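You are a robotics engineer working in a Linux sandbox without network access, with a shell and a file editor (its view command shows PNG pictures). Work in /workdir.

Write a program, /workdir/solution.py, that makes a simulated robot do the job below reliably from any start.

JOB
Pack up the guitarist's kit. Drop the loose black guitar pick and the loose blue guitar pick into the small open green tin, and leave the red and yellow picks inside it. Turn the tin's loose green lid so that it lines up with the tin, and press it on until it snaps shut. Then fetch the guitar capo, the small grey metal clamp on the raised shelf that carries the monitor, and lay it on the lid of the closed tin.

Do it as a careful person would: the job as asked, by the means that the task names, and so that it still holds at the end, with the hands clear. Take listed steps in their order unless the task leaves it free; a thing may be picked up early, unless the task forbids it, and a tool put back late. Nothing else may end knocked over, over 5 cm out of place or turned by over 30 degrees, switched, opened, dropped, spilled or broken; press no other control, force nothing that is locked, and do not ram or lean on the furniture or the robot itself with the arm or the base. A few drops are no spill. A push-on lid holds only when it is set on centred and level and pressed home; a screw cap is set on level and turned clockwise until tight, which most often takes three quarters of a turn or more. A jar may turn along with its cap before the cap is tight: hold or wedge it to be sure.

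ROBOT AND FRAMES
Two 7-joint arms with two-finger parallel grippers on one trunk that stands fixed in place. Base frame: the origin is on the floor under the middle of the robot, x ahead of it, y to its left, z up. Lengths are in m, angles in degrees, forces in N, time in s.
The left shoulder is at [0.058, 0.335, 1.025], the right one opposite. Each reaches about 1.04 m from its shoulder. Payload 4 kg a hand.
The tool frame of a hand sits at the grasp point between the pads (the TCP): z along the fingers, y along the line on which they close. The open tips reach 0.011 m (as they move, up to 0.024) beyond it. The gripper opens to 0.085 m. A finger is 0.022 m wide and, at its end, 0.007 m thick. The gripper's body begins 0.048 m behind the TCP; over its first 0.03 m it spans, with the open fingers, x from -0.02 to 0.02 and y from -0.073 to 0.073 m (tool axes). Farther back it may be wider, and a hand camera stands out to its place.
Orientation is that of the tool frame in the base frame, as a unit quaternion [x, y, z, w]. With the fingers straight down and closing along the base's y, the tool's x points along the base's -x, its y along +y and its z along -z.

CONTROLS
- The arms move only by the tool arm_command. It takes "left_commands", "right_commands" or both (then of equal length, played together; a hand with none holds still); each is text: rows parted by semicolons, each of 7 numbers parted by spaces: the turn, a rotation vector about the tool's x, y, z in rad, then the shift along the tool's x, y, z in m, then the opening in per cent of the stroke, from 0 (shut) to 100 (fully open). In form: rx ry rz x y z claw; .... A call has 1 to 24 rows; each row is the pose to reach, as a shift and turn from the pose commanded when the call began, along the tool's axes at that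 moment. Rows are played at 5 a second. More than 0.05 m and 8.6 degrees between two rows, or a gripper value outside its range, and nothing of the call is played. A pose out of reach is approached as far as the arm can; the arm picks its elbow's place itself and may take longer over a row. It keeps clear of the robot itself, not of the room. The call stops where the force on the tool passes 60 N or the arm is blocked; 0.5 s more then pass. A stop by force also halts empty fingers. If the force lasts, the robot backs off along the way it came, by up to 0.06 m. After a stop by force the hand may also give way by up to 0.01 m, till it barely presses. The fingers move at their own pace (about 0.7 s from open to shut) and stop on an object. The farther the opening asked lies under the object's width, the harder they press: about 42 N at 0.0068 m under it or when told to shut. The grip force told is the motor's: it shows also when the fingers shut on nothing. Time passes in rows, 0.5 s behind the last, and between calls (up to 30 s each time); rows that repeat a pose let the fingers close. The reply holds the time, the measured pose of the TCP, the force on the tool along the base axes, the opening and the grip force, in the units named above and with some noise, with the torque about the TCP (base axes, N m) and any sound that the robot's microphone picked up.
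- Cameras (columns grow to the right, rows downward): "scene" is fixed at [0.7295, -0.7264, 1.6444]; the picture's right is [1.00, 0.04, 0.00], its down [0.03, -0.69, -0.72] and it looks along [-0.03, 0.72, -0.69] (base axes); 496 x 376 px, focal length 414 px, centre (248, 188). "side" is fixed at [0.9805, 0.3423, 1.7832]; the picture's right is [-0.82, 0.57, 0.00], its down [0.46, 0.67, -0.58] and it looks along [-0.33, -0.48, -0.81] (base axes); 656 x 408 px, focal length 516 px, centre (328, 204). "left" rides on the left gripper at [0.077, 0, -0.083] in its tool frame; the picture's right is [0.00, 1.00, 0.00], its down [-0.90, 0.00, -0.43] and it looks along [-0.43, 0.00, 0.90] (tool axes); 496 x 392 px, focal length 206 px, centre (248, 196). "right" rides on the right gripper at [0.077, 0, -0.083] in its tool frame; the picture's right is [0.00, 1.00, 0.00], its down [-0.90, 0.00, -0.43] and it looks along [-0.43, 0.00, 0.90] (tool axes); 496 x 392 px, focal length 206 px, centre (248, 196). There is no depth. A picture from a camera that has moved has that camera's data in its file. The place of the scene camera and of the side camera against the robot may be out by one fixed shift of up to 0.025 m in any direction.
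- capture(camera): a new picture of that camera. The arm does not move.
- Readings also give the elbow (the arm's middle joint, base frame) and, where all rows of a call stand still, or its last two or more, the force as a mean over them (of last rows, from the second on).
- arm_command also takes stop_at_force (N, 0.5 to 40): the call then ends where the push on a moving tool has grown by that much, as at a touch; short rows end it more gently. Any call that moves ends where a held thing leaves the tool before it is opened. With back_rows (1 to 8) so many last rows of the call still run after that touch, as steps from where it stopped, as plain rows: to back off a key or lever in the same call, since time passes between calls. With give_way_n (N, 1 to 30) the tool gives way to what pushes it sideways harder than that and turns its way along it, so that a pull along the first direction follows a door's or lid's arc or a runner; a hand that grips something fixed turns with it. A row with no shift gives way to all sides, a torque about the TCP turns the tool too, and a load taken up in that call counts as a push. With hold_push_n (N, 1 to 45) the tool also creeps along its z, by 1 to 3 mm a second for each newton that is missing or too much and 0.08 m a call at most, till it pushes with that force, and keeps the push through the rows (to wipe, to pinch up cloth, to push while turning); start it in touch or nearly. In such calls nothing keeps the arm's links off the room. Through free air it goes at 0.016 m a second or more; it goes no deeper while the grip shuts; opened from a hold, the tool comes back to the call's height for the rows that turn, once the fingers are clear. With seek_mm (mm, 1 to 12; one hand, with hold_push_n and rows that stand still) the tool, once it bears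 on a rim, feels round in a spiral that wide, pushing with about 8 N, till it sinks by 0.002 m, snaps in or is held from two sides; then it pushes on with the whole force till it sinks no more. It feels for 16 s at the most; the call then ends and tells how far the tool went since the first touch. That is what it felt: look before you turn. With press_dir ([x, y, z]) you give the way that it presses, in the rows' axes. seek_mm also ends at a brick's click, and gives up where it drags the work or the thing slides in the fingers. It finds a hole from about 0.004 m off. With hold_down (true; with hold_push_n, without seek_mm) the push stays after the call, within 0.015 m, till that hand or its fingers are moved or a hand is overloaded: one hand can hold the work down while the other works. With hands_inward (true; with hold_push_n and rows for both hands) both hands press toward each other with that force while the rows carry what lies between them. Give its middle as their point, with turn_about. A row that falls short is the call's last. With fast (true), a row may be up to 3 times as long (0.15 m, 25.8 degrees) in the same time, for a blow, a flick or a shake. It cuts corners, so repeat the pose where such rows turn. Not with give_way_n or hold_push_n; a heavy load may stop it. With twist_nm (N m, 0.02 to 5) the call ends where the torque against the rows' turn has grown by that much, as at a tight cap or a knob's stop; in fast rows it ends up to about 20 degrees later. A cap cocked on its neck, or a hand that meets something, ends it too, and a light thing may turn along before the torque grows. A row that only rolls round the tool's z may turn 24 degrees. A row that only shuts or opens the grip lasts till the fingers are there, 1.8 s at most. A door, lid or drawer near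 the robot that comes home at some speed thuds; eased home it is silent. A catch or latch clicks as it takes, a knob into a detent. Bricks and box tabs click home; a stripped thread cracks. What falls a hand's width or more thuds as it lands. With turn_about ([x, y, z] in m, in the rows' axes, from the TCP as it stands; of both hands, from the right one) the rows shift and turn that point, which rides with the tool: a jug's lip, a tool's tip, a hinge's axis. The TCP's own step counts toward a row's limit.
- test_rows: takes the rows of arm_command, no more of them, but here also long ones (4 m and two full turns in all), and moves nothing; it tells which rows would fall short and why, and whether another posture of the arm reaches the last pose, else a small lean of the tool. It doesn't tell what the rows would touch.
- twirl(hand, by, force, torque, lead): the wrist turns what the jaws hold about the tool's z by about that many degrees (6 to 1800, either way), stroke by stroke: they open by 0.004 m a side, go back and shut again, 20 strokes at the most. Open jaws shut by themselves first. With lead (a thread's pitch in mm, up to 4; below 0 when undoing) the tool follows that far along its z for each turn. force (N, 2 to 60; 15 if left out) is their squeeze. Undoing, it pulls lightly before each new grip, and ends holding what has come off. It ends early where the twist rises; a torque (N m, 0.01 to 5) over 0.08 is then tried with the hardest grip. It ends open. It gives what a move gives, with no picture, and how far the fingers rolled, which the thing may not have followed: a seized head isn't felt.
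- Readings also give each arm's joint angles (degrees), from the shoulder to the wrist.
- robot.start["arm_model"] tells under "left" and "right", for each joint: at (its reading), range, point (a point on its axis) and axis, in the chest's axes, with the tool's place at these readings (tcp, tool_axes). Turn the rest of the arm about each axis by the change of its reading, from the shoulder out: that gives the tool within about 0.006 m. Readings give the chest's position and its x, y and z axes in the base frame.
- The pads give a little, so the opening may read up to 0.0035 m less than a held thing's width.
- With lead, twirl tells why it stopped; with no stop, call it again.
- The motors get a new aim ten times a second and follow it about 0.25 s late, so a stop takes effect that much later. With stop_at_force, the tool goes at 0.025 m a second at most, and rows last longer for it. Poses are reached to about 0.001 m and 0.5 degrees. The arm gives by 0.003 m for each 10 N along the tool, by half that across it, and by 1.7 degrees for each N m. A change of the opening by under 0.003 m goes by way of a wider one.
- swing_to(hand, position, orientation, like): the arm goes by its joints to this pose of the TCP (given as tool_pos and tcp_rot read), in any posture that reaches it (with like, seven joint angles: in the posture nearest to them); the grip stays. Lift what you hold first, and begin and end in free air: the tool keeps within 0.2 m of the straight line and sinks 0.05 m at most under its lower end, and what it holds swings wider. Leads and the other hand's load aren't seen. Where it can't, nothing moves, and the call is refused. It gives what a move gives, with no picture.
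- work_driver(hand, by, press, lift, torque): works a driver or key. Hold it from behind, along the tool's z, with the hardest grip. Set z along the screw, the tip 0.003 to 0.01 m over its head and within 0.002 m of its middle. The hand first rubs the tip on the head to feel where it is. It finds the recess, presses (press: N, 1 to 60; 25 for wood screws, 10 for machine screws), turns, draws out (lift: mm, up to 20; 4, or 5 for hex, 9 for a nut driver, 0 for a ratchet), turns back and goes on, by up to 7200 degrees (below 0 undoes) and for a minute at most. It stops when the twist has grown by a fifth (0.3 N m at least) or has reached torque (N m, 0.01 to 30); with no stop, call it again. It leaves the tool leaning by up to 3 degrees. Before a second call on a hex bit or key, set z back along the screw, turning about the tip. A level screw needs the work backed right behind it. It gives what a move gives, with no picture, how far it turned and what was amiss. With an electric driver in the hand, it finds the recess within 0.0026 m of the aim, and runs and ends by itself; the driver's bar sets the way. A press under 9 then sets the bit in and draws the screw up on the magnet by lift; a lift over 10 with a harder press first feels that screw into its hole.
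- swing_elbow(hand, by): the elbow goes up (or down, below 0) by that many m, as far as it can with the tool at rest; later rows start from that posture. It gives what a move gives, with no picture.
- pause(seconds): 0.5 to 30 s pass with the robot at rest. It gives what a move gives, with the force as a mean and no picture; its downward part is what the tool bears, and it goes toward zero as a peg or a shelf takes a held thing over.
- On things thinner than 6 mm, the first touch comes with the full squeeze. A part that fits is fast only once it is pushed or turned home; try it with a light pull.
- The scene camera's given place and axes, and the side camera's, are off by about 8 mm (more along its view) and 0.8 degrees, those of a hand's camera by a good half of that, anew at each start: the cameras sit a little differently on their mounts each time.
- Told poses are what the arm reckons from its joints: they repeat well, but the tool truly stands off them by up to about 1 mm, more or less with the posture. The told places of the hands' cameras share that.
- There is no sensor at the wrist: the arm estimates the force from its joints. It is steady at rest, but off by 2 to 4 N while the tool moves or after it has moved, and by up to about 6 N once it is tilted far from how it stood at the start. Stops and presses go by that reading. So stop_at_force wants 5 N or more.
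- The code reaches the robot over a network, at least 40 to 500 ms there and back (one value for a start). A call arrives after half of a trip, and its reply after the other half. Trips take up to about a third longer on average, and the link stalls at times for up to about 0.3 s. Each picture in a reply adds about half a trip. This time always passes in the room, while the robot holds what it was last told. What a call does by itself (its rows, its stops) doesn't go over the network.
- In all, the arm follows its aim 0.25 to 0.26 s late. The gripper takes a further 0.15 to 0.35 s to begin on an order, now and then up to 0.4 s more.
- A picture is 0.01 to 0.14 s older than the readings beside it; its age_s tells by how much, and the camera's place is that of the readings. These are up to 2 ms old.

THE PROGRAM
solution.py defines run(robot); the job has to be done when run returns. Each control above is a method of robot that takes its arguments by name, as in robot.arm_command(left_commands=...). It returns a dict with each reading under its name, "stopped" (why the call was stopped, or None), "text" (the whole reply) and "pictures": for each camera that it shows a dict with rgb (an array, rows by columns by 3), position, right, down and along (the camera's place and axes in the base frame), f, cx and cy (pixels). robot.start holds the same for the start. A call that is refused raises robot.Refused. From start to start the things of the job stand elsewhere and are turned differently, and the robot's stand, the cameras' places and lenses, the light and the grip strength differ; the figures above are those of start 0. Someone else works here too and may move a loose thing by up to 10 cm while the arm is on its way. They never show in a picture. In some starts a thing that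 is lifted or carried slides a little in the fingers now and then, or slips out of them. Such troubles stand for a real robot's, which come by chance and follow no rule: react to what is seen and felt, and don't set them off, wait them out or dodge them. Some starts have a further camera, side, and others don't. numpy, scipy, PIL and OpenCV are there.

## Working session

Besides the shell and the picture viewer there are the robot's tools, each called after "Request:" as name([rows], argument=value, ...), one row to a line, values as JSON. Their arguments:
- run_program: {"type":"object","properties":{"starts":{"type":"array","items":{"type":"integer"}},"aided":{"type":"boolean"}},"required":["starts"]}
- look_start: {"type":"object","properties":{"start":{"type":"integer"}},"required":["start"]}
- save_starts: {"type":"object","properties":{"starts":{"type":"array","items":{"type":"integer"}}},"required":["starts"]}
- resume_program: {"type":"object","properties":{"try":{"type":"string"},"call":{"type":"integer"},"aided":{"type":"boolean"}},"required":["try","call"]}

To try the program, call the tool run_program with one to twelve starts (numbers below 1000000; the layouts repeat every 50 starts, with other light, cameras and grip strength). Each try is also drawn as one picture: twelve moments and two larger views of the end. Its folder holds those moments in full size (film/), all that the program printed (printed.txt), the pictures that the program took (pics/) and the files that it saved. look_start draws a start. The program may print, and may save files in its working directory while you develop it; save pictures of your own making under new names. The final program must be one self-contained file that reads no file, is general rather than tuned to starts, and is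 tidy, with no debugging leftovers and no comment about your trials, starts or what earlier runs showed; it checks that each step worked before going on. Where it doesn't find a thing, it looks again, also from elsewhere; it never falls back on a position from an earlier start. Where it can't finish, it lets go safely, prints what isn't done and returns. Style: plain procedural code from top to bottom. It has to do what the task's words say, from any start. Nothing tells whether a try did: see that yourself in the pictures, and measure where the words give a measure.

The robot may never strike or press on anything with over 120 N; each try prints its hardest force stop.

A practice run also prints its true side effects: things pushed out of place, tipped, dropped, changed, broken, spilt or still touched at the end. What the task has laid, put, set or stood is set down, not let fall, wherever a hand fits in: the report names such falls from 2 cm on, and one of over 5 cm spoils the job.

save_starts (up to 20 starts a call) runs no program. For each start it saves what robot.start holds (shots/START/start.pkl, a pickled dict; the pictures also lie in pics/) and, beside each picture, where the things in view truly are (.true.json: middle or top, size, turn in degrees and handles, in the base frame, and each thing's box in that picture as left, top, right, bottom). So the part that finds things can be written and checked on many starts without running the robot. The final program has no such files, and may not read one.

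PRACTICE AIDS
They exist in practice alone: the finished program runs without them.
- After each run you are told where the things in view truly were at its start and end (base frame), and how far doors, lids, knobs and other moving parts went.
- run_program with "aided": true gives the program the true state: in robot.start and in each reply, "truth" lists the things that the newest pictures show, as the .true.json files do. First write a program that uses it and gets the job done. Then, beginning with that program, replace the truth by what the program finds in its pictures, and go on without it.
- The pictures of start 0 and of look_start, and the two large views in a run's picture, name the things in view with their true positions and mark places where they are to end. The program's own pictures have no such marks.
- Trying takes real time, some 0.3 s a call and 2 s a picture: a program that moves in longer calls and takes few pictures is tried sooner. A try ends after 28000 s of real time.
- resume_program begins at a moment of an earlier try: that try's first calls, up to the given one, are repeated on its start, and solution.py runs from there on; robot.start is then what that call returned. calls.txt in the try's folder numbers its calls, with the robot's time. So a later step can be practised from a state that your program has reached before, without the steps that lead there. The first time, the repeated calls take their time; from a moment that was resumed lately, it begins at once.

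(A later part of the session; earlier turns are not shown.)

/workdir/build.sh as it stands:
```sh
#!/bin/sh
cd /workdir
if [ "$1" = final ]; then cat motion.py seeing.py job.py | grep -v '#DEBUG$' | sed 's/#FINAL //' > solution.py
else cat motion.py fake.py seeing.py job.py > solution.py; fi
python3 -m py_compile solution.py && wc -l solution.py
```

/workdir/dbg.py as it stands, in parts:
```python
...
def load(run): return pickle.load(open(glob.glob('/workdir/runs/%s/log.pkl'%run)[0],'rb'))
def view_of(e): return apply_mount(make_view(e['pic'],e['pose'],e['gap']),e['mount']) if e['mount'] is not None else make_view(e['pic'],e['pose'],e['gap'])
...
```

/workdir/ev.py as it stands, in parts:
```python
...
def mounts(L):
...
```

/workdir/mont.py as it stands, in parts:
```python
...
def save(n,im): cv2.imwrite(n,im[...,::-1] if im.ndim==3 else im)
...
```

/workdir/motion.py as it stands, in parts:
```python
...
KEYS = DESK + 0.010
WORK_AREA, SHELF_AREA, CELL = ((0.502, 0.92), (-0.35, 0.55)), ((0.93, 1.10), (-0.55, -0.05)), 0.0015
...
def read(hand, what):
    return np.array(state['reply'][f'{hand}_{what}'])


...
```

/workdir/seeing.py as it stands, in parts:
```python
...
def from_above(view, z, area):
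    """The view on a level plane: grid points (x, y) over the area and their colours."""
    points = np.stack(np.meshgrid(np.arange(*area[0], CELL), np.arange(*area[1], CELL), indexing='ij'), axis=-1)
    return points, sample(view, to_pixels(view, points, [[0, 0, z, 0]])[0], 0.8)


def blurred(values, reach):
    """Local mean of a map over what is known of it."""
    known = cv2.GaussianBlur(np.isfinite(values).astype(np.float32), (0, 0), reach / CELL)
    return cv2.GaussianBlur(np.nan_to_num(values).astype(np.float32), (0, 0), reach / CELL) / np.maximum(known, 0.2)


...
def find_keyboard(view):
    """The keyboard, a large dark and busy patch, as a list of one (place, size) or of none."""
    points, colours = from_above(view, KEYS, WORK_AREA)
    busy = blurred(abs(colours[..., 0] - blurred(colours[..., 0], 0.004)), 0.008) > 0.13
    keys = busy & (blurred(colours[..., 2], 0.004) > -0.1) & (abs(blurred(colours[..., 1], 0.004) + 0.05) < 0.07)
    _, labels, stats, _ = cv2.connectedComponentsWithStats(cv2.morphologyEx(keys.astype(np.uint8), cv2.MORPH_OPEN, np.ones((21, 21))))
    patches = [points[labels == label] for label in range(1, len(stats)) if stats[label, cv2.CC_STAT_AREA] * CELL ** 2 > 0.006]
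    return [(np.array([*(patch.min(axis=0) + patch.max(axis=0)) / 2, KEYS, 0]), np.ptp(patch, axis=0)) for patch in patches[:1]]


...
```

```bash
cd /workdir && cat job.py fake.py
```

```text
# ---------------------------------------------------------------- looking

def snapshot(hand):
    reply = state['robot'].capture(camera=hand)
    state['truth'] = reply.get('truth')#DEBUG
    log_view(hand, reply['pictures'][hand], reply)#DEBUG
    return make_view(reply['pictures'][hand], tool_pose(hand), float(read(hand, 'finger_gap')))


def look(hand):
    return apply_mount(snapshot(hand), state[hand]['mount'])


def note(views):
    """Records where these views show the boxes and the loose picks; returns the names seen."""
    found = []
    for view in views:
        sightings = find_boxes(view)
        if state['loose']:
            sightings += find_picks(view, DESK + PICK_HEIGHT, WORK_AREA, 0.7)
        found += [(min(quality, 1.5) - apart(place, view['tool'][0]), name, place) for quality, name, place in sightings]
    seen = {name: best(found, name) for name in ('tin', state['cover']) if best(found, name) is not None}
    state['places'].update(seen)
    taken = state['keyboard'] + [(place, TIN) for name, place in state['places'].items() if name == 'tin']
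    on_desk = [sighting for sighting in found if all(outside(sighting[2], *box) > 0 for box in taken)]
    seen.update({name: best(on_desk, name) for name in state['loose'] if best(on_desk, name) is not None})
    state['places'].update(seen)
    report(seen)#DEBUG
    return list(seen)


def survey():
    """Looks over the desk with both hands, which also shows how each camera sits on its hand."""
    views = []
    for hand in SHOULDER:
        own = []
        for x, y, az, lean in LOOKOUTS[:6]:
            if hand_for(y) == hand:
                travel(hand, np.array([x, y, LOOKOUT_HEIGHT]), az, lean, FULL_GAP)
                own.append(snapshot(hand))
        state[hand]['mount'] = fit_mount(own)
        say('MOUNT', hand, state[hand]['mount'])#DEBUG
        views += [apply_mount(view, state[hand]['mount']) for view in own]
    state['keyboard'] = sorted([box for view in views for box in find_keyboard(view)], key=lambda box: -box[1].prod())[:1]
    note(views)
    say('KEYBOARD', state['keyboard'])#DEBUG


def hand_for(y):
    return 'left' if y > 0.1 else 'right'


def lookouts(near):
    """Views of the desk from one lookout after another, the nearest first."""
    for x, y, az, lean in sorted(LOOKOUTS, key=lambda spot: apart((spot[0] + 0.1, spot[1]), near)):
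        travel(hand_for(y), np.array([x, y, LOOKOUT_HEIGHT]), az, lean, FULL_GAP)
        yield look(hand_for(y))


def search(name):
    """Looks for a thing that isn't where it was thought to be; tells whether it was found."""
    say('SEARCH', name)#DEBUG
    near = state['places'].pop(name, (0.7, 0.1))
    return any(name in note([view]) for view in lookouts(near))


def known(name):
    return name in state['places'] or search(name)


def moved(place, before, period):
    return apart(place, before) > 0.008 or abs(wrap(place[3] - before[3], period)) > 10


def refit(view, name):
    """Measures a box anew near its known place, even if half hidden; tells whether it is there."""
    found = fit_box(view, name, state['places'][name], (0.01, 0.01, 0, 6), (0.002, 0.002, 1, 2), 0.35)
    state['places'].update({name: place for _, _, place in found})
    report({name: place for _, _, place in found})#DEBUG
    return bool(found)


# ---------------------------------------------------------------- picks

def pinch_pose(pick, way, flip, lean):
    """TCP and heading that put the fingertips' low corners on the desk at both ends of a pinch."""
    turn, width, forward, left = PINCHES[way]
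    az = pick[3] + turn + flip
    slope = np.tan(np.radians(lean))
    middle = pick[:3] + forward * unit(pick[3]) + left * unit(pick[3] + 90) - PICK_HEIGHT * UP
    return middle - 0.00035 * (1 / slope - slope) * unit(az) - toe(az, lean, width + 0.007), az


def plan_pinch(name, misses):
    """The hand, way, side and lean that reach the pick with most room; ways that missed cost more."""
    pick = state['places'][name]
    options = []
    for hand in SHOULDER:
        for way in range(len(PINCHES)):
            for flip in (-90, 90):
                for lean in (17, 23, 29, 35, 42, 49):
                    pos, az = pinch_pose(pick, way, flip, lean)
                    if reachable(hand, pos + 0.03 * UP, az, lean):
                        cost = (crowding(pos, az, lean, PINCHES[way][1] + 0.007, name) + (way > 0) + lean / 60
                                + abs(wrap(az - bearing(hand, pos))) / 120 + 0.2 * state[hand]['parked']
                                + 0.35 * misses.count((hand, way, flip)))
                        options.append((cost, hand, way, flip, lean))
    return min(options)[1:] if options else None


def holds_pick(hand):
    return read(hand, 'finger_force') > 0.45


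def pinch(name, plan, misses):
    """One try at lifting a pick by its rim; tells whether the hand holds it."""
    hand, way, flip, lean = plan
    expected, width = state['places'][name], PINCHES[way][1]
    pos, az = pinch_pose(expected, way, flip, lean)
    travel(hand, pos + 0.03 * UP, az, lean, 0.05)
    if name not in note([look(hand)]):
        misses.append((hand, way, flip))
        search(name)
        return False
    if moved(state['places'][name], expected, 360):
        return False
    pos, az = pinch_pose(state['places'][name], way, flip, lean)
    pos = aim(hand, pos)
    move(hand, pos + 0.015 * UP, az, gap=width + 0.007, stop_at_force=8)
    if feel_down(hand, pos - 0.005 * UP) < 0.008:
        # A light squeeze holds the thin rim; a hard one rides over it.
        rise(hand, -0.0015, gap=width - (0.0018, 0.0023, 0.0014)[len(misses) % 3], hold=2)
        rise(hand, 0.01, step=0.004)
        say('PINCH', name, plan, holds_pick(hand))#DEBUG
        if holds_pick(hand):
            return True
    misses.append((hand, way, flip))
    move(hand, gap=width + 0.007, hold=1)
    return False


def over_tin(hand, z):
    """A pose with the fingertips over the middle of the tin, as near to the present lean as reach allows."""
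    tin = state['places']['tin']
    az = bearing(hand, tin)
    for lean in np.arange(state[hand]['lean'], 62, 3):
        pos = at_height(tin, z) - toe(az, lean, 0.024)
        if reachable(hand, pos + 0.02 * UP, az, lean):
            break
    return pos, az, lean


def bring_to_tin(hand):
    """Carries the held pick low to the tin and down into it; tells whether it got there."""
    rise(hand, 0.022, step=0.01)
    for _ in range(4):
        expected = state['places']['tin']
        avoid = state['keyboard'] + [(place, LID) for name, place in state['places'].items() if name == 'lid']
        if not carry_over_desk(hand, *over_tin(hand, DESK + 0.032), holds_pick, avoid):
            return False
        view = look(hand)
        if 'tin' not in note([view]) and not refit(view, 'tin'):
            carry(hand, state[hand]['pos'] - 0.06 * unit(state[hand]['az']), None, None, holds_pick)
            if 'tin' not in note([look(hand)]):
                break
        elif apart(state['places']['tin'], expected) < 0.012:
            pos, az, lean = over_tin(hand, TIN_FLOOR + 0.007)
            return carry(hand, at_height(pos, state[hand]['pos'][2]), az, lean, holds_pick) and feel_down(hand, pos) < 0.008
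    feel_down(hand, state[hand]['pos'] - 0.03 * UP)
    del state['places']['tin']
    return False


def seen_in_tin(view, name):
    found = find_picks(view, TIN_FLOOR + 0.003, around(state['places']['tin'], 0.045), 0.38)
    say('INTIN', [(round(float(q), 2), n) for q, n, _ in found])#DEBUG
    return any(colour == name and outside(place, state['places']['tin'], TIN) < -0.01 for _, colour, place in found)


def stow_pick(name):
    """Puts one loose pick into the tin; tells whether it is in there."""
    misses, let_go_inside = [], False
    for _ in range(30):
        if not (known('tin') and known(name)):
            return let_go_inside
        plan = plan_pinch(name, misses)
        if plan is None:
            return False
        hand = plan[0]
        if not pinch(name, plan, misses):
            continue
        let_go_inside = bring_to_tin(hand)
        say('CARRIED', name, let_go_inside)#DEBUG
        move(hand, gap=state[hand]['gap'] + 0.008, hold=2)
        lift_clear(hand, DESK + 0.075)
        move(hand, gap=0.07, hold=1)
        for view in itertools.chain([look(hand)], lookouts(read(hand, 'tool_pos'))):
            on_desk = name in note([view])
            if (let_go_inside or not on_desk) and 'tin' in state['places'] and seen_in_tin(view, name):
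                return True
            if on_desk:
                break
        else:
            return let_go_inside
    return False


# ---------------------------------------------------------------- lid

def lid_pose(place, toward, lean):
    """TCP and heading for jaws that span the width of a lid lying at this place."""
    az = facing(place, toward)
    back = min(0.008, 0.003 / np.tan(np.radians(lean)) - 0.003 * np.tan(np.radians(lean)))
    return place[:3] - (LID[2] - 0.001) * UP - back * unit(az) - toe(az, lean, LID[1]), az


def seat(tin):
    """The lid's place on a closed tin."""
    return np.array([tin[0], tin[1], CLOSED_TOP, tin[3]])


def plan_lid(tin):
    """The hand, the headings at the lid and at a tin standing here, and the lean with which both are reached."""
    lid, options = state['places']['lid'], []
    for hand, lean, flip, tin_flip in itertools.product(SHOULDER, range(12, 53, 5), (0, 180), (0, 180)):
        pos, az = lid_pose(lid, lid[3] + flip, lean)
        end, end_az = lid_pose(seat(tin), tin[3] + tin_flip, lean)
        if reachable(hand, pos + 0.035 * UP, az, lean) and reachable(hand, end + [0.007, 0, 0.02], end_az, lean):
            cost = (crowding(pos, az, lean, 0.078, 'lid') + lean / 30
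                    + max(0, 0.015 - clearance(end, end_az, lean, 0.078, FURNITURE)) * 200
                    + (abs(wrap(az - bearing(hand, pos))) + abs(wrap(end_az - bearing(hand, end)))) / 200)
            options.append((cost, hand, az, end_az, lean))
    return min(options)[1:] if options else None


def inspect(hand, name, pos, az, lean):
    """Looks closely at a box from a pose; tells whether it is where it was thought to be."""
    expected = state['places'][name]
    travel(hand, pos, az, lean, FULL_GAP)
    view = look(hand)
    if name not in note([view]) and not refit(view, name):
        search(name)
        return False
    return not moved(state['places'][name], expected, 180)


def wall_pose(tin, side, flip, lean):
    """TCP and heading for jaws astride the end wall that lies on this side of the tin."""
    side = facing(tin, side)
    return tin[:3] + (TIN[0] / 2 - 0.001) * unit(side) - 0.009 * UP - toe(side + flip, lean, 0), side + flip


def turned(tin, turn):
    return tin + [-abs(turn) * PULL, 0, 0, turn]


def plan_turning():
    """The least turn that brings the tin's long axis within reach, and the grip on an end wall for it."""
    tin, options = state['places']['tin'], []
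    for turn in (sign * size for size in range(7, 23, 3) for sign in (1, -1)):
        if abs(state['turned'] + turn) > 23 or not plan_lid(turned(tin, turn - np.copysign(4, turn))):
            continue
        goal = turned(tin, turn)
        edge = goal[:2] + rectangle(TIN)[:, 0] @ np.array([unit(goal[3])[:2], unit(goal[3] + 90)[:2]])
        overlap = sum(max(0, 0.003 - outside(edge, *box).min()) for box in state['keyboard'] + [(state['places']['lid'], LID)])
        for hand, side, flip, lean in itertools.product(SHOULDER, (tin[3], tin[3] + 180), (90, -90), range(20, 56, 5)):
            pos, az = wall_pose(tin, side, flip, lean)
            if reachable(hand, pos + 0.04 * UP, az, lean) and reachable(hand, *wall_pose(goal, side, flip, lean), lean):
                cost = abs(turn) / 10 + lean / 60 + 100 * overlap + crowding(pos, az, lean, 0.02, 'tin')
                options.append((cost, turn, hand, side, flip, lean))
    return min(options)[1:] if options else None


def turn_tin(turn, hand, side, flip, lean):
    """Slides the tin round on the desk by its wall."""
    pos, az = wall_pose(state['places']['tin'], side, flip, lean)
    if not inspect(hand, 'tin', pos + 0.04 * UP, az, lean):
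        return
    tin = state['places']['tin']
    pos, az = wall_pose(tin, side, flip, lean)
    pos = aim(hand, pos)
    move(hand, pos + 0.03 * UP, az, gap=0.02, hold=2)
    if feel_down(hand, pos) < 0.004:
        move(hand, gap=0, hold=2)
        move(hand, *wall_pose(turned(tin, turn), side, flip, lean), step=0.003, stop_at_force=10)
        move(hand, gap=0.016, hold=2)
    rise(hand, 0.04)
    inspect(hand, 'tin', state[hand]['pos'], state[hand]['az'], lean)
    state['turned'] += wrap(state['places'].get('tin', tin)[3] - tin[3], 180)


def holds_box(hand):
    """Whether the jaws grip the lid or the capo; the tin is narrower than both."""
    return read(hand, 'finger_force') > 3 and read(hand, 'finger_gap') > 0.0635


def take_lid(hand, az, lean):
    """Grips the lid across its width and lifts it; tells whether the hand holds it."""
    pos, az = lid_pose(state['places']['lid'], az, lean)
    pos = aim(hand, pos)
    move(hand, pos + 0.015 * UP, az, gap=0.078, stop_at_force=8)
    state['lid handled'] = True
    if feel_down(hand, pos) > 0.005:
        return False
    move(hand, gap=0.055, hold=2)
    level = pos[2] + CLOSED_TOP + 0.02 - state['places']['lid'][2]
    return holds_box(hand) and carry(hand, at_height(state[hand]['pos'], level), az, lean, holds_box, 0.01)


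def held_lid(hand, view):
    """The place of the lid in the fingers, or None."""
    az, lean = state[hand]['az'], state[hand]['lean']
    guess = [*(read(hand, 'tool_pos') - lid_pose(np.array([0, 0, 0, az]), az, lean)[0]), az]
    lid = best(fit_box(view, 'lid', guess, (0.014, 0.014, 0.008, 4), (0.002, 0.002, 0.002, 2), 0.5), 'lid')
    report({'lid': lid})#DEBUG
    return lid


def bring_lid(hand, tin, az, lean):
    """Brings the held lid to just short of the tin; returns the lid's place if the tin is still there, else None."""
    pos, az = lid_pose(seat(tin), az, lean)
    back = next((back for back in (0.1, 0.085, 0.07) if free_desk(tin[:3] - back * unit(az))), 0.055)
    if not carry_over_desk(hand, pos + 0.02 * UP - back * unit(az), az, lean, holds_box, state['keyboard']):
        return None
    view = look(hand)
    lid = held_lid(hand, view)
    if lid is None:
        return None
    hide(view, to_pixels(view, rectangle(LID), lid[None]))
    seen = 'tin' in note([view]) or refit(view, 'tin')
    return lid if seen and not moved(state['places']['tin'], tin, 180) else None


def seat_lid(hand, lid, tin):
    """Puts the held lid on: tipped, it hooks a corner over the tin's, draws the tin into line and comes level."""
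    arm = state[hand]
    az = facing(tin, arm['az'])
    lining_up = Rotation.from_rotvec(np.radians(wrap(tin[3] - lid[3], 180)) * UP)
    grip, axes = lining_up.apply(arm['pos'] - lid[:3]), lining_up.as_matrix() @ arm['axes']
    ahead, across = unit(az), unit(az + np.copysign(90, wrap(bearing(hand, tin) - az)))
    corner = -LID[0] / 2 * ahead - LID[1] / 2 * across - LID[2] * UP
    slope = np.cross(ahead / LID[0] + across / LID[1], UP) * 0.0065
    poses = []
    for shift, up, tipped in HOOKING:
        tip = Rotation.from_rotvec(tipped * slope)
        point = at_height(tin[:3] + corner, tin[2]) + (shift * (ahead + across) + up * UP) / 1000
        poses.append((point + tip.apply(grip - corner), tip.as_matrix() @ axes))
    if not carry(hand, poses[0][0], az, arm['lean'], holds_box, 0.02):
        return False
    play(hand, poses, stop_at_force=9)
    feel_down(hand, at_height(arm['pos'], CLOSED_TOP - 0.002 + grip[2]))
    state['places']['tin'] = tin + [*(HOOKING[-1][0] - 1) * (ahead + across) / 1000, 0]
    return holds_box(hand)


def let_go(hand):
    move(hand, gap=min(FULL_GAP, read(hand, 'finger_gap') + 0.016), hold=2)
    lift_clear(hand, DESK + 0.07)


def set_aside(hand, holds):
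    """Lays what the hand still holds on the nearest free part of the desk, and lifts the hand away."""
    arm = state[hand]
    boxes = [place for name, place in state['places'].items() if 'tin' in name]
    spots = [spot for spot in desk_grid(arm['pos'][2]) if free_desk(spot) and all(apart(spot, box) > 0.1 for box in boxes)
             and reachable(hand, spot, arm['az'], arm['lean'])]
    if holds(hand) and spots:
        carry(hand, min(spots, key=lambda spot: apart(spot, arm['pos'])), None, None, holds)
    if holds(hand):
        feel_down(hand, at_height(arm['pos'], DESK))
    let_go(hand)


def press_lid(hand):
    """Presses the seated lid home with the shut fingertips on its middle."""
    az, lean = state[hand]['az'], state[hand]['lean']
    pos = seat(state['places']['tin'])[:3] - toe(az, lean, 0)
    move(hand, gap=0, hold=2)
    move(hand, aim(hand, pos) + 0.012 * UP, az, lean, stop_at_force=8)
    feel_down(hand, at_height(state[hand]['pos'], pos[2] - 0.002))
    for push in (25, 38):
        if not state['snapped']:
            move(hand, hold=7, hold_push_n=push, press_dir=(state[hand]['axes'].T @ -UP).tolist())
    # A push leaves the commanded pose deeper than the measured one, by an amount that only shows in free air.
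    rise(hand, 0.05, hold=2)
    adopt(hand, *tool_pose(hand))


def put_lid_on(hand, lid_az, tin_az, lean):
    """One try at closing the tin. A lid that doesn't lie flat on the desk is only laid there again."""
    flat = state['places']['lid'][2] < DESK + LID[2] + 0.004
    pos, az = lid_pose(seat(state['places']['tin']), tin_az, lean)
    # Measured from the pose in which the lid will go on, the camera's errors cancel.
    if flat and not inspect(hand, 'tin', pos + 0.018 * UP, az, lean):
        return
    tin = state['places']['tin']
    pos, az = lid_pose(state['places']['lid'], lid_az, lean)
    if not inspect(hand, 'lid', pos + 0.035 * UP, az, lean):
        return
    lid = bring_lid(hand, tin, tin_az, lean) if take_lid(hand, lid_az, lean) and flat else None
    if lid is not None and seat_lid(hand, lid, tin):
        move(hand, gap=0.078, hold=2)
        rise(hand, 0.03)
        if not state['snapped']:
            press_lid(hand)
        say('SNAP', state['snapped'])#DEBUG
    else:
        set_aside(hand, holds_box)
    if not state['snapped']:
        state['places']['lid'] = state[hand]['pos']
        search('lid')


def close_tin():
    """Puts the lid on the tin and presses it home; tells whether it snapped and is seen shut."""
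    state['snapped'] = False
    for _ in range(12):
        if not (known('lid') and known('tin')):
            return False
        plan = plan_lid(state['places']['tin'])
        say('LID', plan)#DEBUG
        if plan is None:
            turning = plan_turning()
            say('NUDGE', turning)#DEBUG
            if turning is None:
                return False
            turn_tin(*turning)
            continue
        put_lid_on(*plan)
        if state['snapped']:
            hand, _, az, lean = plan
            state.update(cover='closed tin', places={'closed tin': seat(state['places']['tin'])})
            pos, az = lid_pose(state['places']['closed tin'], az, lean)
            inspect(hand, 'closed tin', pos + 0.03 * UP, az, lean)
            return 'closed tin' in state['places']
    return False


# ---------------------------------------------------------------- capo

def capo_pose(capo, flip, lean):
    """TCP and heading for jaws that span the length of the capo's bar."""
    az = capo[3] + flip
    return capo[:3] - (BAR[2] - 0.002) * UP - CAPO_MIDDLE * unit(capo[3]) - toe(az, lean, BAR[0]), az


def plan_laying(hand, flip, lean):
    """The place on the lid, lengthwise if reach allows, at which this grip can lay the capo; with its cost."""
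    lid, options = state['places']['closed tin'], []
    for heading in range(-180, 180, 5):
        goal = np.array([lid[0], lid[1], CLOSED_TOP + BAR[2], heading])
        pos, az = capo_pose(goal, flip, lean)
        if reachable(hand, pos + 0.03 * UP, az, lean):
            cost = abs(wrap(heading + 90 - lid[3], 180)) / 100 + (wrap(az - bearing(hand, pos)) / 50) ** 2
            options.append((cost + max(0, 0.015 - clearance(pos, az, lean, FULL_GAP, FURNITURE)) * 200, heading))
    return min(options) if options else None


def plan_capo(capo):
    """The hand, side and lean with which the capo can be both lifted and laid on the lid."""
    if capo[2] > SHELF:
        return 'right', 0, 55
    options = []
    for hand, flip, lean in itertools.product(SHOULDER, (0, 180), (20, 30, 40, 50)):
        pos, az = capo_pose(capo, flip, lean)
        laying = plan_laying(hand, flip, lean)
        if laying and reachable(hand, pos + 0.03 * UP, az, lean):
            options.append((crowding(pos, az, lean, FULL_GAP, None) + abs(wrap(az - bearing(hand, pos))) / 120 + laying[0] / 3, hand, flip, lean))
    return min(options)[1:] if options else None


def search_capo(near):
    """Looks for the capo on the desk if it was lost near a point there, else first on the shelf."""
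    say('SEARCH capo', near)#DEBUG
    if near is None:
        for x, y, az in SHELF_LOOKOUTS:
            travel('right', np.array([x, y, SHELF + 0.085]), az, 55, FULL_GAP)
            capo = best(find_capo(look('right'), SHELF + BAR[2], SHELF_AREA), 'capo')
            if capo is not None:
                return capo
    for view in lookouts((0.8, -0.2) if near is None else near):
        found = find_capo(view, DESK + BAR[2], WORK_AREA) + find_capo(view, CLOSED_TOP + BAR[2], around(state['places']['closed tin'], 0.04))
        if best(found, 'capo') is not None:
            return best(found, 'capo')
    return None


def take_capo(capo, hand, flip, lean):
    """Grips the capo's bar by its ends. Returns the place at which it was last seen, or None, and whether it is held."""
    pos, az = capo_pose(capo, flip, lean)
    travel(hand, pos + 0.03 * UP - 0.015 * unit(az), az, lean, FULL_GAP)
    seen = best(find_capo(look(hand), capo[2], SHELF_AREA if capo[2] > SHELF else around(capo, 0.12)), 'capo')
    report({'capo': seen})#DEBUG
    if seen is None or moved(seen, capo, 360):
        return seen, False
    pos, az = capo_pose(seen, flip, lean)
    pos = aim(hand, pos)
    move(hand, pos + 0.022 * UP, az, stop_at_force=8)
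    if feel_down(hand, pos) < 0.006:
        move(hand, gap=0.055, hold=2)
        if carry(hand, state[hand]['pos'] + 0.012 * UP, az, lean, holds_box, 0.005):
            return seen, True
    move(hand, gap=FULL_GAP, hold=2)
    rise(hand, 0.025)
    return seen, False


def bring_capo(hand, flip, lean):
    """Carries the held capo to the closed tin and lowers it onto the lid; tells whether it rests there."""
    low = capo_pose(np.array([0, 0, CLOSED_TOP + BAR[2], 0]), flip, lean)[0][2] + 0.016
    arm = state[hand]
    if arm['pos'][2] > SHELF:
        clear = np.array([0.835, arm['pos'][1], arm['pos'][2]])
        if not (carry(hand, clear, 0, lean, holds_box) and carry(hand, at_height(clear, low), 0, lean, holds_box)):
            return False
    elif not carry(hand, at_height(arm['pos'], low), None, lean, holds_box, 0.01):
        return False
    for _ in range(4):
        expected, laying = state['places']['closed tin'], plan_laying(hand, flip, lean)
        if laying is None:
            return False
        pos, az = capo_pose(np.array([expected[0], expected[1], CLOSED_TOP + BAR[2], laying[1]]), flip, lean)
        if not carry_over_desk(hand, at_height(pos - 0.1 * unit(az), low), az, lean, holds_box, state['keyboard']):
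            return False
        view = look(hand)
        if 'closed tin' not in note([view]) and not refit(view, 'closed tin'):
            carry(hand, arm['pos'] - 0.07 * unit(az), az, lean, holds_box)
            if 'closed tin' not in note([look(hand)]):
                return False
        if apart(state['places']['closed tin'], expected) < 0.012:
            pos = pos + at_height(state['places']['closed tin'] - expected, 0)
            if not carry(hand, at_height(pos, low), az, lean, holds_box):
                return False
            # A drooping capo touches early and is levelled by the second push.
            return any(feel_down(hand, pos - 0.006 * UP) < 0.01 for _ in range(3))
    return False


def lay_capo():
    """Fetches the capo and lays it on the lid; tells whether it is seen lying there."""
    capo = search_capo(None)
    for _ in range(10):
        plan = capo is not None and known('closed tin') and plan_capo(capo)
        say('CAPO', capo, plan)#DEBUG
        if not plan:
            return False
        hand, flip, lean = plan
        on_shelf = capo[2] > SHELF
        capo, held = take_capo(capo, hand, flip, lean)
        if not held:
            capo = search_capo(None if on_shelf else read(hand, 'tool_pos')) if capo is None else capo
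            continue
        laid = bring_capo(hand, flip, lean)
        say('LAID', laid)#DEBUG
        if laid:
            let_go(hand)
        else:
            set_aside(hand, holds_box)
        lid = state['places']['closed tin']
        capo = best(find_capo(look(hand), CLOSED_TOP + BAR[2], around(lid, 0.04)), 'capo') if laid else None
        if capo is None:
            capo = search_capo(read(hand, 'tool_pos'))
        report({'capo': capo})#DEBUG
        if capo is not None and capo[2] > CLOSED_TOP and apart(capo, lid) < 0.016:
            return True
    return False


# ---------------------------------------------------------------- the job

def run(robot):
    state.update(robot=robot, reply=robot.start, places={}, keyboard=[], loose=['black', 'blue'], cover='lid', snapped=False, turned=0)
    state['lid handled'] = False
    for hand in SHOULDER:
        state[hand] = {'gap': FULL_GAP, 'parked': False}
        adopt(hand, *tool_pose(hand))
    todo = ['black pick into the tin', 'blue pick into the tin', 'lid pressed on', 'capo on the lid']
    try:
        survey()
        for name in ('black', 'blue'):
            if stow_pick(name):
                state['loose'].remove(name)
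                state['places'].pop(name, None)
                todo.remove(f'{name} pick into the tin')
        if not state['loose'] and close_tin():
            todo.remove('lid pressed on')
            if lay_capo():
                todo.remove('capo on the lid')
        for hand in SHOULDER:
            park(hand)
    finally:
        dump()#DEBUG
    print('Not done: ' + ', '.join(todo) if todo else 'Done.')
import pickle,sys
np.set_printoptions(precision=4,suppress=True,linewidth=200)
LOG=[]; TXT=open('trace.txt','w')
def say(*a): print(*a,file=TXT,flush=True)
def trace(hand,goal,options):
    r=state['reply']; ax=goal[1]; az=np.degrees(np.arctan2(ax[0,1],-ax[1,1])); goal=np.array([*goal[0],az,np.degrees(np.arctan2(ax[:,2]@unit(az),-ax[2,2]))])
    if r.get('truth'): state['truth']=r['truth']
    extra=[l for l in r['text'].split('\n') if not l.startswith(('left','right','chest','time','stopped'))]
    st=r['stopped'] and ('TOUCH' if 'as much as was asked' in r['stopped'] else r['stopped'][:110])
    say('  %s t=%.0f'%(hand[0],r['time']),goal[:3],'%.0f %.0f'%tuple(goal[3:]),'err',((read(hand,'tool_pos')-goal[:3])*1000).round(1),'F',r[hand+'_force'],'g',r[hand+'_finger_gap'],r[hand+'_finger_force'],st or '',extra or '',{k:v for k,v in options.items() if k!='press_dir'} or '')
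def log_view(hand,picture,reply):
    if 'heard' in reply.get('text',''): say('CAPTURE HEARD',reply['text'])
    f=sys._getframe(2); tag=f.f_code.co_name
    if tag=='look': tag=f.f_back.f_code.co_name
    LOG.append(dict(pic=picture,hand=hand,tag=tag,gap=float(read(hand,'finger_gap')),force=float(read(hand,'finger_force')),pose=tool_pose(hand),truth=state.get('truth'),mount=state[hand].get('mount'),places={k:v.copy() for k,v in state['places'].items()}))
    say('LOOK',len(LOG)-1,hand,tag)
def report(seen):
    for n,p in seen.items():
        msg=''
        ts=[t for t in state.get('truth') or [] if t['name']=={'tin':'pick tin','lid':'tin lid','closed tin':'tin lid','capo':'guitar capo'}.get(n,'guitar pick')]
        if ts and p is not None:
            t=min(ts,key=lambda t:apart(t['centre'],p)); pick=t['name']=='guitar pick'
            msg='off %s z %.1f turn %.1f tilt %s'%(((p[:2]-t['centre'][:2])*1000).round(1),(p[2]-t['foot_top_z'][1])*1000,wrap(p[3]-t['yaw']+(90 if pick else -90),360 if pick or n=='capo' else 180),t['tilt'])
        say('   saw',n,p,msg)
def dump(): pickle.dump(LOG,open('log.pkl','wb'))
```

```bash
cd /workdir && ./build.sh && cat dbg.py sm.py t15.py && ls runs | tail -50 && cat e11.py
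```

```text
1159 solution.py
exec(open('/workdir/solution.py').read().replace("open('trace.txt','w')","open('/dev/null','w')"))
from PIL import Image
import glob
state.update(cover='lid',places={},keyboard=[],loose=[]); state['lid handled']=False
def load(run): return pickle.load(open(glob.glob('/workdir/runs/%s/log.pkl'%run)[0],'rb'))
def view_of(e): return apply_mount(make_view(e['pic'],e['pose'],e['gap']),e['mount']) if e['mount'] is not None else make_view(e['pic'],e['pose'],e['gap'])
def tplace(e,name):
    return [np.array([*t['centre'][:2],t['foot_top_z'][1],t['yaw']-90]) for t in e['truth'] if t['name']==name]
def draw(e,v,items,k=2):
    im=cv2.resize(e['pic']['rgb'],None,fx=k,fy=k,interpolation=cv2.INTER_CUBIC).copy()
    for outline,place,col in items:
        for a,b in to_pixels(v,outline,np.array(place)[None])[0]: cv2.line(im,tuple(((a+.5)*k).astype(int)),tuple(((b+.5)*k).astype(int)),col,1)
    return im
#!/usr/bin/env python3
# short summary of traces
import sys,glob,re
for d in sorted(glob.glob('/workdir/runs/%s'%sys.argv[1]),key=lambda d:(d.split('/')[-1][:3],int(d.split('start')[-1]))):
    try: L=open(d+'/trace.txt').read().split('\n')
    except Exception as e: print(d,e); continue
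    t=[re.search(r't=(\d+)',l) for l in L]; t=[int(m.group(1)) for m in t if m]
    ev=[]
    for l in L:
        w=l.split()
        if not w: continue
        if w[0]=='PINCH': ev.append('p'+w[1][:3]+('+' if w[-1]=='True' else '-'))
        elif w[0]=='CARRIED': ev.append('c'+('+' if w[-1]=='True' else '-'))
        elif w[0]=='SEARCH': ev.append('S:'+w[1] if not(w[1]=='capo' and w[2]=='None') else 'Sh')
        elif w[0]=='LID': ev.append('L' if w[1] not in('False','None') else 'L0')
        elif w[0]=='SEAT': ev.append('s')
        elif w[0]=='SNAP': ev.append('snap'+('+' if w[-1]=='True' else '-'))
        elif w[0]=='CAPO': ev.append('C')
        elif w[0]=='LAID': ev.append('laid'+('+' if w[-1]=='True' else '-'))
        elif w[0]=='NUDGE': ev.append('N')
    print(d.split('/')[-1],'t=%d'%t[-1],'looks',sum(l.startswith('LOOK') for l in L),' '.join(ev),'|',open(d+'/printed.txt').read().strip().split('\n')[-1][:100])
import sys
exec(open('/workdir/dbg.py').read().replace('solution.py',sys.argv[1]))
R={}; miss=[]; false=[]
for f in sorted(sum([glob.glob('runs/%s/log.pkl'%p) for p in sys.argv[2:]],[])):
    L=pickle.load(open(f,'rb')); mounts={e['hand']:e['mount'] for e in L if e['mount'] is not None}
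    for i,e in enumerate(L):
        if not e['truth'] or e['tag'] in('bring_lid','seat_lid','take_capo','search_capo','lay_capo','lookouts'): continue
        e['mount']=mounts.get(e['hand'])
        if e['mount'] is None: continue
        tin,lid=tplace(e,'pick tin'),tplace(e,'tin lid')
        closed=bool(lid) and abs(lid[0][2]-0.842)<0.0015
        state['cover']='closed tin' if closed else 'lid'
        T={}
        if lid and (closed or lid[0][2]<0.83): T[state['cover']]=lid[0]
        if tin and not closed and tin[0][2]<0.842 and not(lid and apart(lid[0],tin[0])<0.05): T['tin']=tin[0]
        v=view_of(e); found=find_boxes(v)
        for q,n,p in found:
            if n in T and apart(p,T[n])<0.012: R.setdefault((n,e['tag']),[]).append((apart(p,T[n])*1000,abs(wrap(p[3]-T[n][3],180))))
            else: false.append((f[5:16],i,n))
        for n,t in T.items():
            seen=np.isfinite(edge_steps(v,silhouette(v,rectangle(SIZES[n]),SIZES[n][2],t[None]),1.6)[0][:,1]).mean()
            if seen>0.8 and best(found,n) is None: miss.append((f[5:16],i,n,e['tag']))
for k,r in sorted(R.items()):
    r=np.array(r); print(k,len(r),'mean %.1f'%r[:,0].mean(),'top',np.sort(r[:,0])[-2:].round(1),np.sort(r[:,1])[-2:].round(1))
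print('miss',len(miss),miss[:12]); print('false',len(false),false[:12])
012_start31
012_start5
012_start7
013_start0
013_start13
013_start2
013_start26
014_start0
015_start0
016_start53
016_start57
016_start61
016_start66
016_start71
016_start77
016_start82
016_start86
017_start50
017_start55
018_start50
018_start51
018_start52
018_start53
018_start54
018_start55
019_start51
020_start50
020_start54
020_start56
020_start57
020_start58
020_start59
020_start60
020_start88
021_start54
021_start60
021_start61
021_start62
021_start63
021_start64
021_start65
021_start66
021_start67
021_start68
022_start53
022_start54
022_start57
022_start60
022_start62
022_start88

def run(robot):
    state.update(robot=robot, reply=robot.start, places={}, keyboard=[], loose=['black', 'blue'], cover='lid', snapped=False, turned=0)
    state['lid handled'] = False
    for hand in SHOULDER:
        state[hand] = {'gap': FULL_GAP, 'parked': False}
        adopt(hand, *tool_pose(hand))
    survey()
    rng=np.random.default_rng(int(abs(robot.start['left_tool_pos'][0])*1e4)); out=[]
    for name in ('black','blue'):
      for trial in range(26):
        if not known(name) or state['places'][name][0]<0.508: break
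        plan=plan_pinch(name,[])
        if plan is None: break
        hand,way,flip,lean=plan; width=PINCHES[way][1]
        pos,az=pinch_pose(state['places'][name],way,flip,lean)
        travel(hand,pos+0.03*UP,az,lean,0.05)
        if name not in note([look(hand)]): del state['places'][name]; continue
        pick=state['places'][name]
        back=rng.choice([0,1,2,3]); sq=rng.choice([1.4,1.8,2.3]); push=rng.choice([0.5,1.5,3])
        pos,az=pinch_pose(pick,way,flip,lean); pos=aim(hand,pos)-back/1000*unit(az)
        move(hand,pos+0.015*UP,az,gap=width+0.007,stop_at_force=8)
        feel_down(hand,pos-0.009*UP); st=bool(state['reply']['stopped'])
        rise(hand,-push/1000,gap=width-sq/1000,hold=2)
        low=state[hand]['pos']
        rise(hand,0.01,step=0.004); ok=holds_pick(hand); f=float(read(hand,'finger_force')); kept=False
        if ok:
            p=state[hand]['pos']
            kept=carry(hand,p+0.022*UP,az+20,lean,holds_pick,0.01) and carry(hand,p,az,lean,holds_pick,0.025)
            if kept: move(hand,low+0.003*UP,step=0.004)
        move(hand,gap=width+0.007,hold=1)
        out.append((hand,way,lean,back,sq,push,st,ok,kept,f))
    pickle.dump(out,open('out.pkl','wb')); dump()
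```

```bash
cd /workdir && cat > t17.py <<'E'
exec(open('/workdir/dbg.py').read())
import sys
ims=[]
for run in sys.argv[1:]:
    L=load(run); mounts={e['hand']:e['mount'] for e in L if e['mount'] is not None}
    row=[]
    for i in (3,4,5):
        e=L[i]; e['mount']=mounts[e['hand']]; v=view_of(e)
        pts,col=from_above(v,KEYS,WORK_AREA)
        busy = blurred(abs(col[..., 0] - blurred(col[..., 0], 0.004)), 0.008)
        m=np.dstack([busy>0.13, blurred(col[...,2],0.004)>-0.1, abs(blurred(col[...,1],0.004)+0.05)<0.07])*255
        if i==4:
            inside=(pts[...,0]>0.71)&(pts[...,0]<0.80)&(pts[...,1]<-0.17)&np.isfinite(col[...,0])
            print(run,[np.percentile(x[inside],[5,50,95]).round(2) for x in (busy,blurred(col[...,0],0.004),blurred(col[...,1],0.004),blurred(col[...,2],0.004))])
            row+= [cv2.resize(e['pic']['rgb'],(354,280)), m.astype(np.uint8)[::-1,::-1][:280]]
    ims.append(np.hstack(row))
Image.fromarray(np.vstack(ims)).save('v/kb.png')
E
python3 t17.py 020_start56 020_start57 021_start63 021_start68 021_start60
```

```text
020_start56 [array([0.22, 0.27, 0.32]), array([2.86, 3.05, 3.21]), array([-0.15, -0.12, -0.1 ]), array([0.19, 0.31, 0.41])]Traceback (most recent call last):
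  File "/workdir/t17.py", line 16, in <module>
    ims.append(np.hstack(row))
               ~~~~~~~~~^^^^^
    return _nx.concatenate(arrs, 1, dtype=dtype, casting=casting)
           ~~~~~~~~~~~~~~~^^^^^^^^^^^^^^^^^^^^^^^^^^^^^^^^^^^^^^^
ValueError: all the input array dimensions except for the concatenation axis must match exactly, but along dimension 0, the array at index 0 has size 280 and the array at index 1 has size 279
```

View /workdir/v/kb.png

```text
The path /workdir/v/kb.png does not exist. Please provide a valid path.
```

```bash
cd /workdir && sed -i 's/m.astype(np.uint8)\[::-1,::-1\]\[:280\]/cv2.resize(m.astype(np.uint8)[::-1,::-1],(600,280))/' t17.py && python3 t17.py 020_start56 020_start57 021_start63 021_start68 021_start60
```

```text
020_start56 [array([0.22, 0.27, 0.32]), array([2.86, 3.05, 3.21]), array([-0.15, -0.12, -0.1 ]), array([0.19, 0.31, 0.41])]
020_start57 [array([0.21, 0.29, 0.35]), array([2.93, 3.17, 3.34]), array([-0.14, -0.12, -0.1 ]), array([0.19, 0.29, 0.38])]
021_start63 [array([0.24, 0.31, 0.34]), array([2.97, 3.21, 3.34]), array([-0.13, -0.11, -0.09]), array([0.19, 0.27, 0.37])]
021_start68 [array([0.23, 0.31, 0.35]), array([3.01, 3.27, 3.42]), array([-0.13, -0.11, -0.09]), array([0.25, 0.34, 0.42])]
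021_start60 [array([0.21, 0.3 , 0.34]), array([2.97, 3.24, 3.38]), array([-0.1 , -0.08, -0.06]), array([0.26, 0.35, 0.42])]
```

View /workdir/v/kb.png

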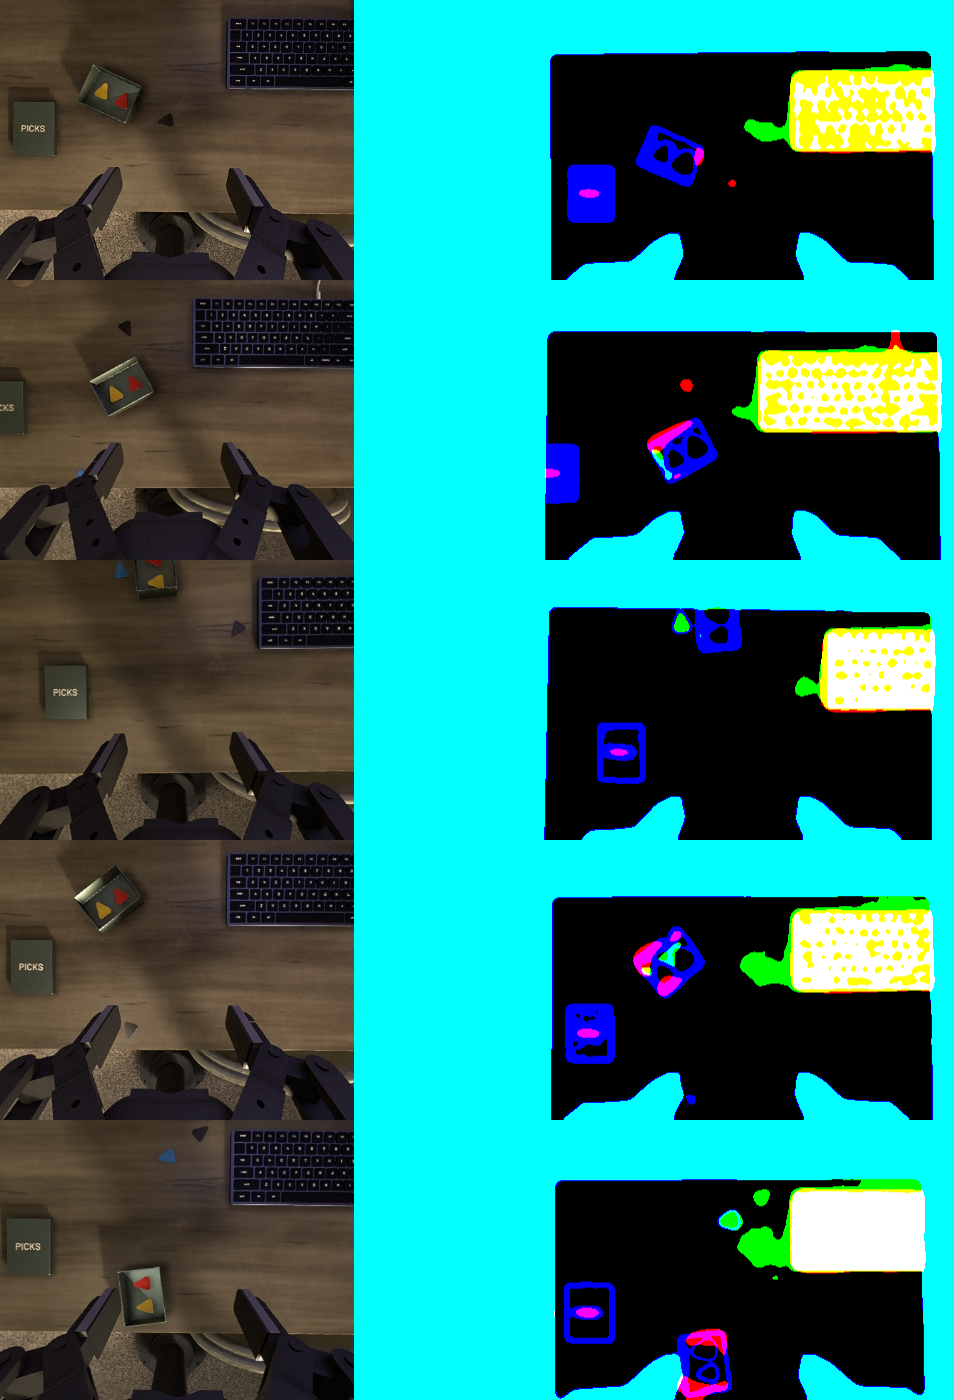

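```bash
cd /workdir && python3 - <<'E'
s=open('seeing.py').read()
s=s.replace("keys = busy & (blurred(colours[..., 2], 0.004) > -0.1) & (abs(blurred(colours[..., 1], 0.004) + 0.05) < 0.07)",
"keys = busy & (blurred(colours[..., 2], 0.004) > -0.05) & (blurred(colours[..., 1], 0.004) < 0.04)")
s=s.replace("a large dark and busy patch","a large bluish and busy patch")
open('seeing.py','w').write(s)
E
./build.sh; cat > t18.py <<'E'
exec(open('/workdir/dbg.py').read())
for f in sorted(glob.glob('runs/*/log.pkl')):
    try: L=pickle.load(open(f,'rb'))
    except Exception: continue
    if len(L)<6 or 'mount' not in L[0] or L[0]['tag']!='survey': continue
    mounts={e['hand']:e['mount'] for e in L if e['mount'] is not None}
    out=[]
    for i,e in enumerate(L[:6]):
        e['mount']=mounts.get(e['hand'])
        if e['mount'] is None: e['mount']=np.zeros(4)
        out+=find_keyboard(view_of(e))
    b=sorted(out,key=lambda b:-b[1].prod())[:1]
    print(f[5:16],len(out),[('%.3f-%.3f'%(p[0]-s[0]/2,p[0]+s[0]/2),'%.3f %.3f'%(p[1]-s[1]/2,p[1]+s[1]/2)) for p,s in b])
E
python3 t18.py
```

```text
1159 solution.py
017_start50 3 [('0.698-0.812', '-0.329 -0.104')]
017_start55 3 [('0.697-0.815', '-0.330 -0.105')]
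018_start50 3 [('0.698-0.811', '-0.326 -0.104')]
018_start51 2 [('0.697-0.814', '-0.332 -0.104')]
018_start52 3 [('0.700-0.815', '-0.324 -0.107')]
018_start53 2 [('0.700-0.815', '-0.329 -0.155')]
018_start54 3 [('0.691-0.811', '-0.317 -0.060')]
018_start55 3 [('0.698-0.817', '-0.332 -0.107')]
020_start50 3 [('0.698-0.811', '-0.324 -0.104')]
020_start54 3 [('0.694-0.818', '-0.324 -0.060')]
020_start56 3 [('0.698-0.814', '-0.330 -0.107')]
020_start57 3 [('0.698-0.814', '-0.344 -0.057')]
020_start58 2 [('0.700-0.814', '-0.326 -0.155')]
020_start59 3 [('0.698-0.815', '-0.341 -0.153')]
020_start60 2 [('0.698-0.815', '-0.318 -0.104')]
020_start88 3 [('0.698-0.814', '-0.327 -0.105')]
021_start54 3 [('0.698-0.817', '-0.338 -0.060')]
021_start60 2 [('0.698-0.815', '-0.318 -0.104')]
021_start61 2 [('0.700-0.815', '-0.329 -0.107')]
021_start62 3 [('0.697-0.815', '-0.330 -0.105')]
021_start63 3 [('0.700-0.815', '-0.332 -0.155')]
021_start64 3 [('0.698-0.817', '-0.330 -0.104')]
021_start65 2 [('0.700-0.815', '-0.321 -0.155')]
021_start66 3 [('0.697-0.811', '-0.342 -0.105')]
021_start67 2 [('0.698-0.814', '-0.324 -0.152')]
021_start68 3 [('0.698-0.817', '-0.333 -0.105')]
022_start53 2 [('0.698-0.815', '-0.327 -0.156')]
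022_start54 3 [('0.691-0.811', '-0.317 -0.060')]
022_start57 3 [('0.703-0.814', '-0.327 -0.053')]
022_start60 2 [('0.698-0.815', '-0.320 -0.104')]
022_start62 3 [('0.697-0.815', '-0.330 -0.105')]
022_start88 3 [('0.698-0.814', '-0.326 -0.107')]
```

```bash
cd /workdir && grep -n "SEARCH\|ASTRAY" runs/022_start60/trace.txt | head; grep -n "saw black" runs/022_start60/trace.txt | head -30; N=$(grep -n "SEARCH" runs/022_start60/trace.txt | head -1 | cut -d: -f1); sed -n "$((N-22)),$((N+3))p" runs/022_start60/trace.txt | cut -c1-220
```

```text
189:SEARCH black
205:SEARCH black
221:SEARCH black
237:SEARCH black
253:SEARCH black
269:SEARCH black
285:SEARCH black
301:SEARCH black
317:SEARCH black
21:   saw black [  0.8144  -0.0662   0.8212 -51.25  ] 
27:   saw black [  0.814   -0.0658   0.8212 -51.375 ] 
38:   saw black [  0.814   -0.0659   0.8212 -51.75  ] 
46:   saw black [  0.815   -0.0667   0.8212 -49.125 ] 
57:   saw black [  0.8153  -0.0672   0.8212 -48.5   ] 
65:   saw black [  0.8149  -0.0692   0.8212 -51.625 ] 
76:   saw black [  0.8149  -0.0694   0.8212 -51.5   ] 
84:   saw black [  0.8154  -0.0694   0.8212 -48.25  ] 
95:   saw black [  0.8162  -0.0704   0.8212 -47.5   ] 
106:   saw black [  0.8167  -0.0713   0.8212 -47.125 ] 
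117:   saw black [  0.8169  -0.0717   0.8212 -46.125 ] 
128:   saw black [  0.8167  -0.0715   0.8212 -46.25  ] 
136:   saw black [  0.817   -0.0723   0.8212 -46.375 ] 
144:   saw black [  0.8178  -0.0734   0.8212 -45.    ] 
155:   saw black [  0.818   -0.0741   0.8212 -45.    ] 
167:   saw black [  0.8187  -0.074    0.8212 -43.25  ] 
179:   saw black [  0.818   -0.0743   0.8212 -42.625 ] 
199:   saw black [  0.8164  -0.0778   0.8212 -57.375 ] 
215:   saw black [  0.8162  -0.0779   0.8212 -57.375 ] 
231:   saw black [  0.8162  -0.0778   0.8212 -58.    ] 
247:   saw black [  0.8167  -0.078    0.8212 -57.375 ] 
263:   saw black [  0.8165  -0.078    0.8212 -56.875 ] 
279:   saw black [  0.8166  -0.0777   0.8212 -56.375 ] 
295:   saw black [  0.8166  -0.0778   0.8212 -56.75  ] 
311:   saw black [  0.8165  -0.0781   0.8212 -56.375 ] 
327:   saw black [  0.8167  -0.078    0.8212 -55.75  ] 
   saw black [  0.8187  -0.074    0.8212 -43.25  ] 
   saw blue [  0.7744  -0.0107   0.8212 101.75  ] 
  r t=266 [ 0.8187 -0.0737  0.8606] 47 23 err [-0.2 -0.6  0.3] F [1.2, -0.1, -1.3] g 0.0328 0.1   {'stop_at_force': 8}
  r t=269 [ 0.8187 -0.0737  0.8366] 47 23 err [-0.6 -0.5  8.1] F [0.9, -0.3, -0.7] g 0.0328 0.2 TOUCH  {'stop_at_force': 5}
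  r t=270 [ 0.8181 -0.0742  0.8442] 47 23 err [-0.2  0.8  0.8] F [1.0, 1.5, 1.7] g 0.0248 2.8   
  r t=272 [ 0.8181 -0.0742  0.8542] 47 23 err [ 0.2  0.8 -0.6] F [0.8, -1.4, -1.5] g 0.0248 2.5   
  r t=274 [ 0.8181 -0.0742  0.8762] 67 23 err [-1.7  0.6 -1.6] F [1.2, -1.0, -1.3] g 0.0248 2.8   
  r t=276 [ 0.8181 -0.0742  0.8542] 47 23 err [0.  0.4 0.1] F [1.3, 0.0, -1.7] g 0.0248 2.4   
  r t=277 [ 0.8181 -0.0742  0.8472] 47 23 err [ 0.4  0.2 -0.2] F [1.4, -0.2, 0.5] g 0.0248 2.9   
  r t=279 [ 0.8181 -0.0742  0.8472] 47 23 err [0.2 0.3 0.2] F [1.4, -0.9, -1.4] g 0.0323 0.0   
  r t=280 [ 0.8172 -0.0755  0.8756] 47 29 err [0.3 0.2 0.1] F [0.8, 0.2, -1.2] g 0.0504 0.1   
LOOK 21 right run
   saw black [  0.818   -0.0743   0.8212 -42.625 ] 
   saw blue [  0.7741  -0.0108   0.8212 102.125 ] 
  r t=283 [ 0.8164 -0.076   0.8606] 47 29 err [ 0.7  0.9 -0. ] F [1.0, 0.2, -1.3] g 0.0323 0.0   {'stop_at_force': 8}
  r t=286 [ 0.8164 -0.076   0.8366] 47 29 err [ 0.8 -0.2  7.9] F [0.6, -0.8, -0.6] g 0.0328 0.7 TOUCH  {'stop_at_force': 5}
  r t=288 [ 0.8172 -0.0762  0.843 ] 48 29 err [0.2 0.3 2. ] F [0.4, -0.3, 1.9] g 0.0235 0.1   
  r t=289 [ 0.8172 -0.0762  0.853 ] 48 29 err [-0.4  1.1 -0.2] F [0.3, -0.6, -1.5] g 0.0235 0.1   
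  r t=291 [ 0.8172 -0.0762  0.853 ] 48 29 err [-0.2  1.   0.1] F [0.8, -0.2, -1.3] g 0.0323 0.0   
  r t=292 [ 0.8166 -0.0758  0.8756] 47 29 err [-0.6  0.9  0.2] F [1.3, 0.2, -1.3] g 0.0504 0.1   
LOOK 22 right run
   saw blue [  0.774   -0.0103   0.8212 103.    ] 
SEARCH black
  r t=295 [ 0.8166 -0.0758  0.9   ] 47 29 err [-1.   1.3 -0.5] F [2.0, 0.6, -1.4] g 0.0504 0.1   
  r t=299 [ 0.4  -0.46  1.1 ] 0 15 err [-1.1  0.9 -1. ] F [1.5, -0.6, -0.7] g 0.0504 0.2   
  l t=302 [0.52  0.12  0.955] -30 20 err [ 0.9 -0.6  0. ] F [1.4, 0.9, -0.2] g 0.0853 0.0   
```

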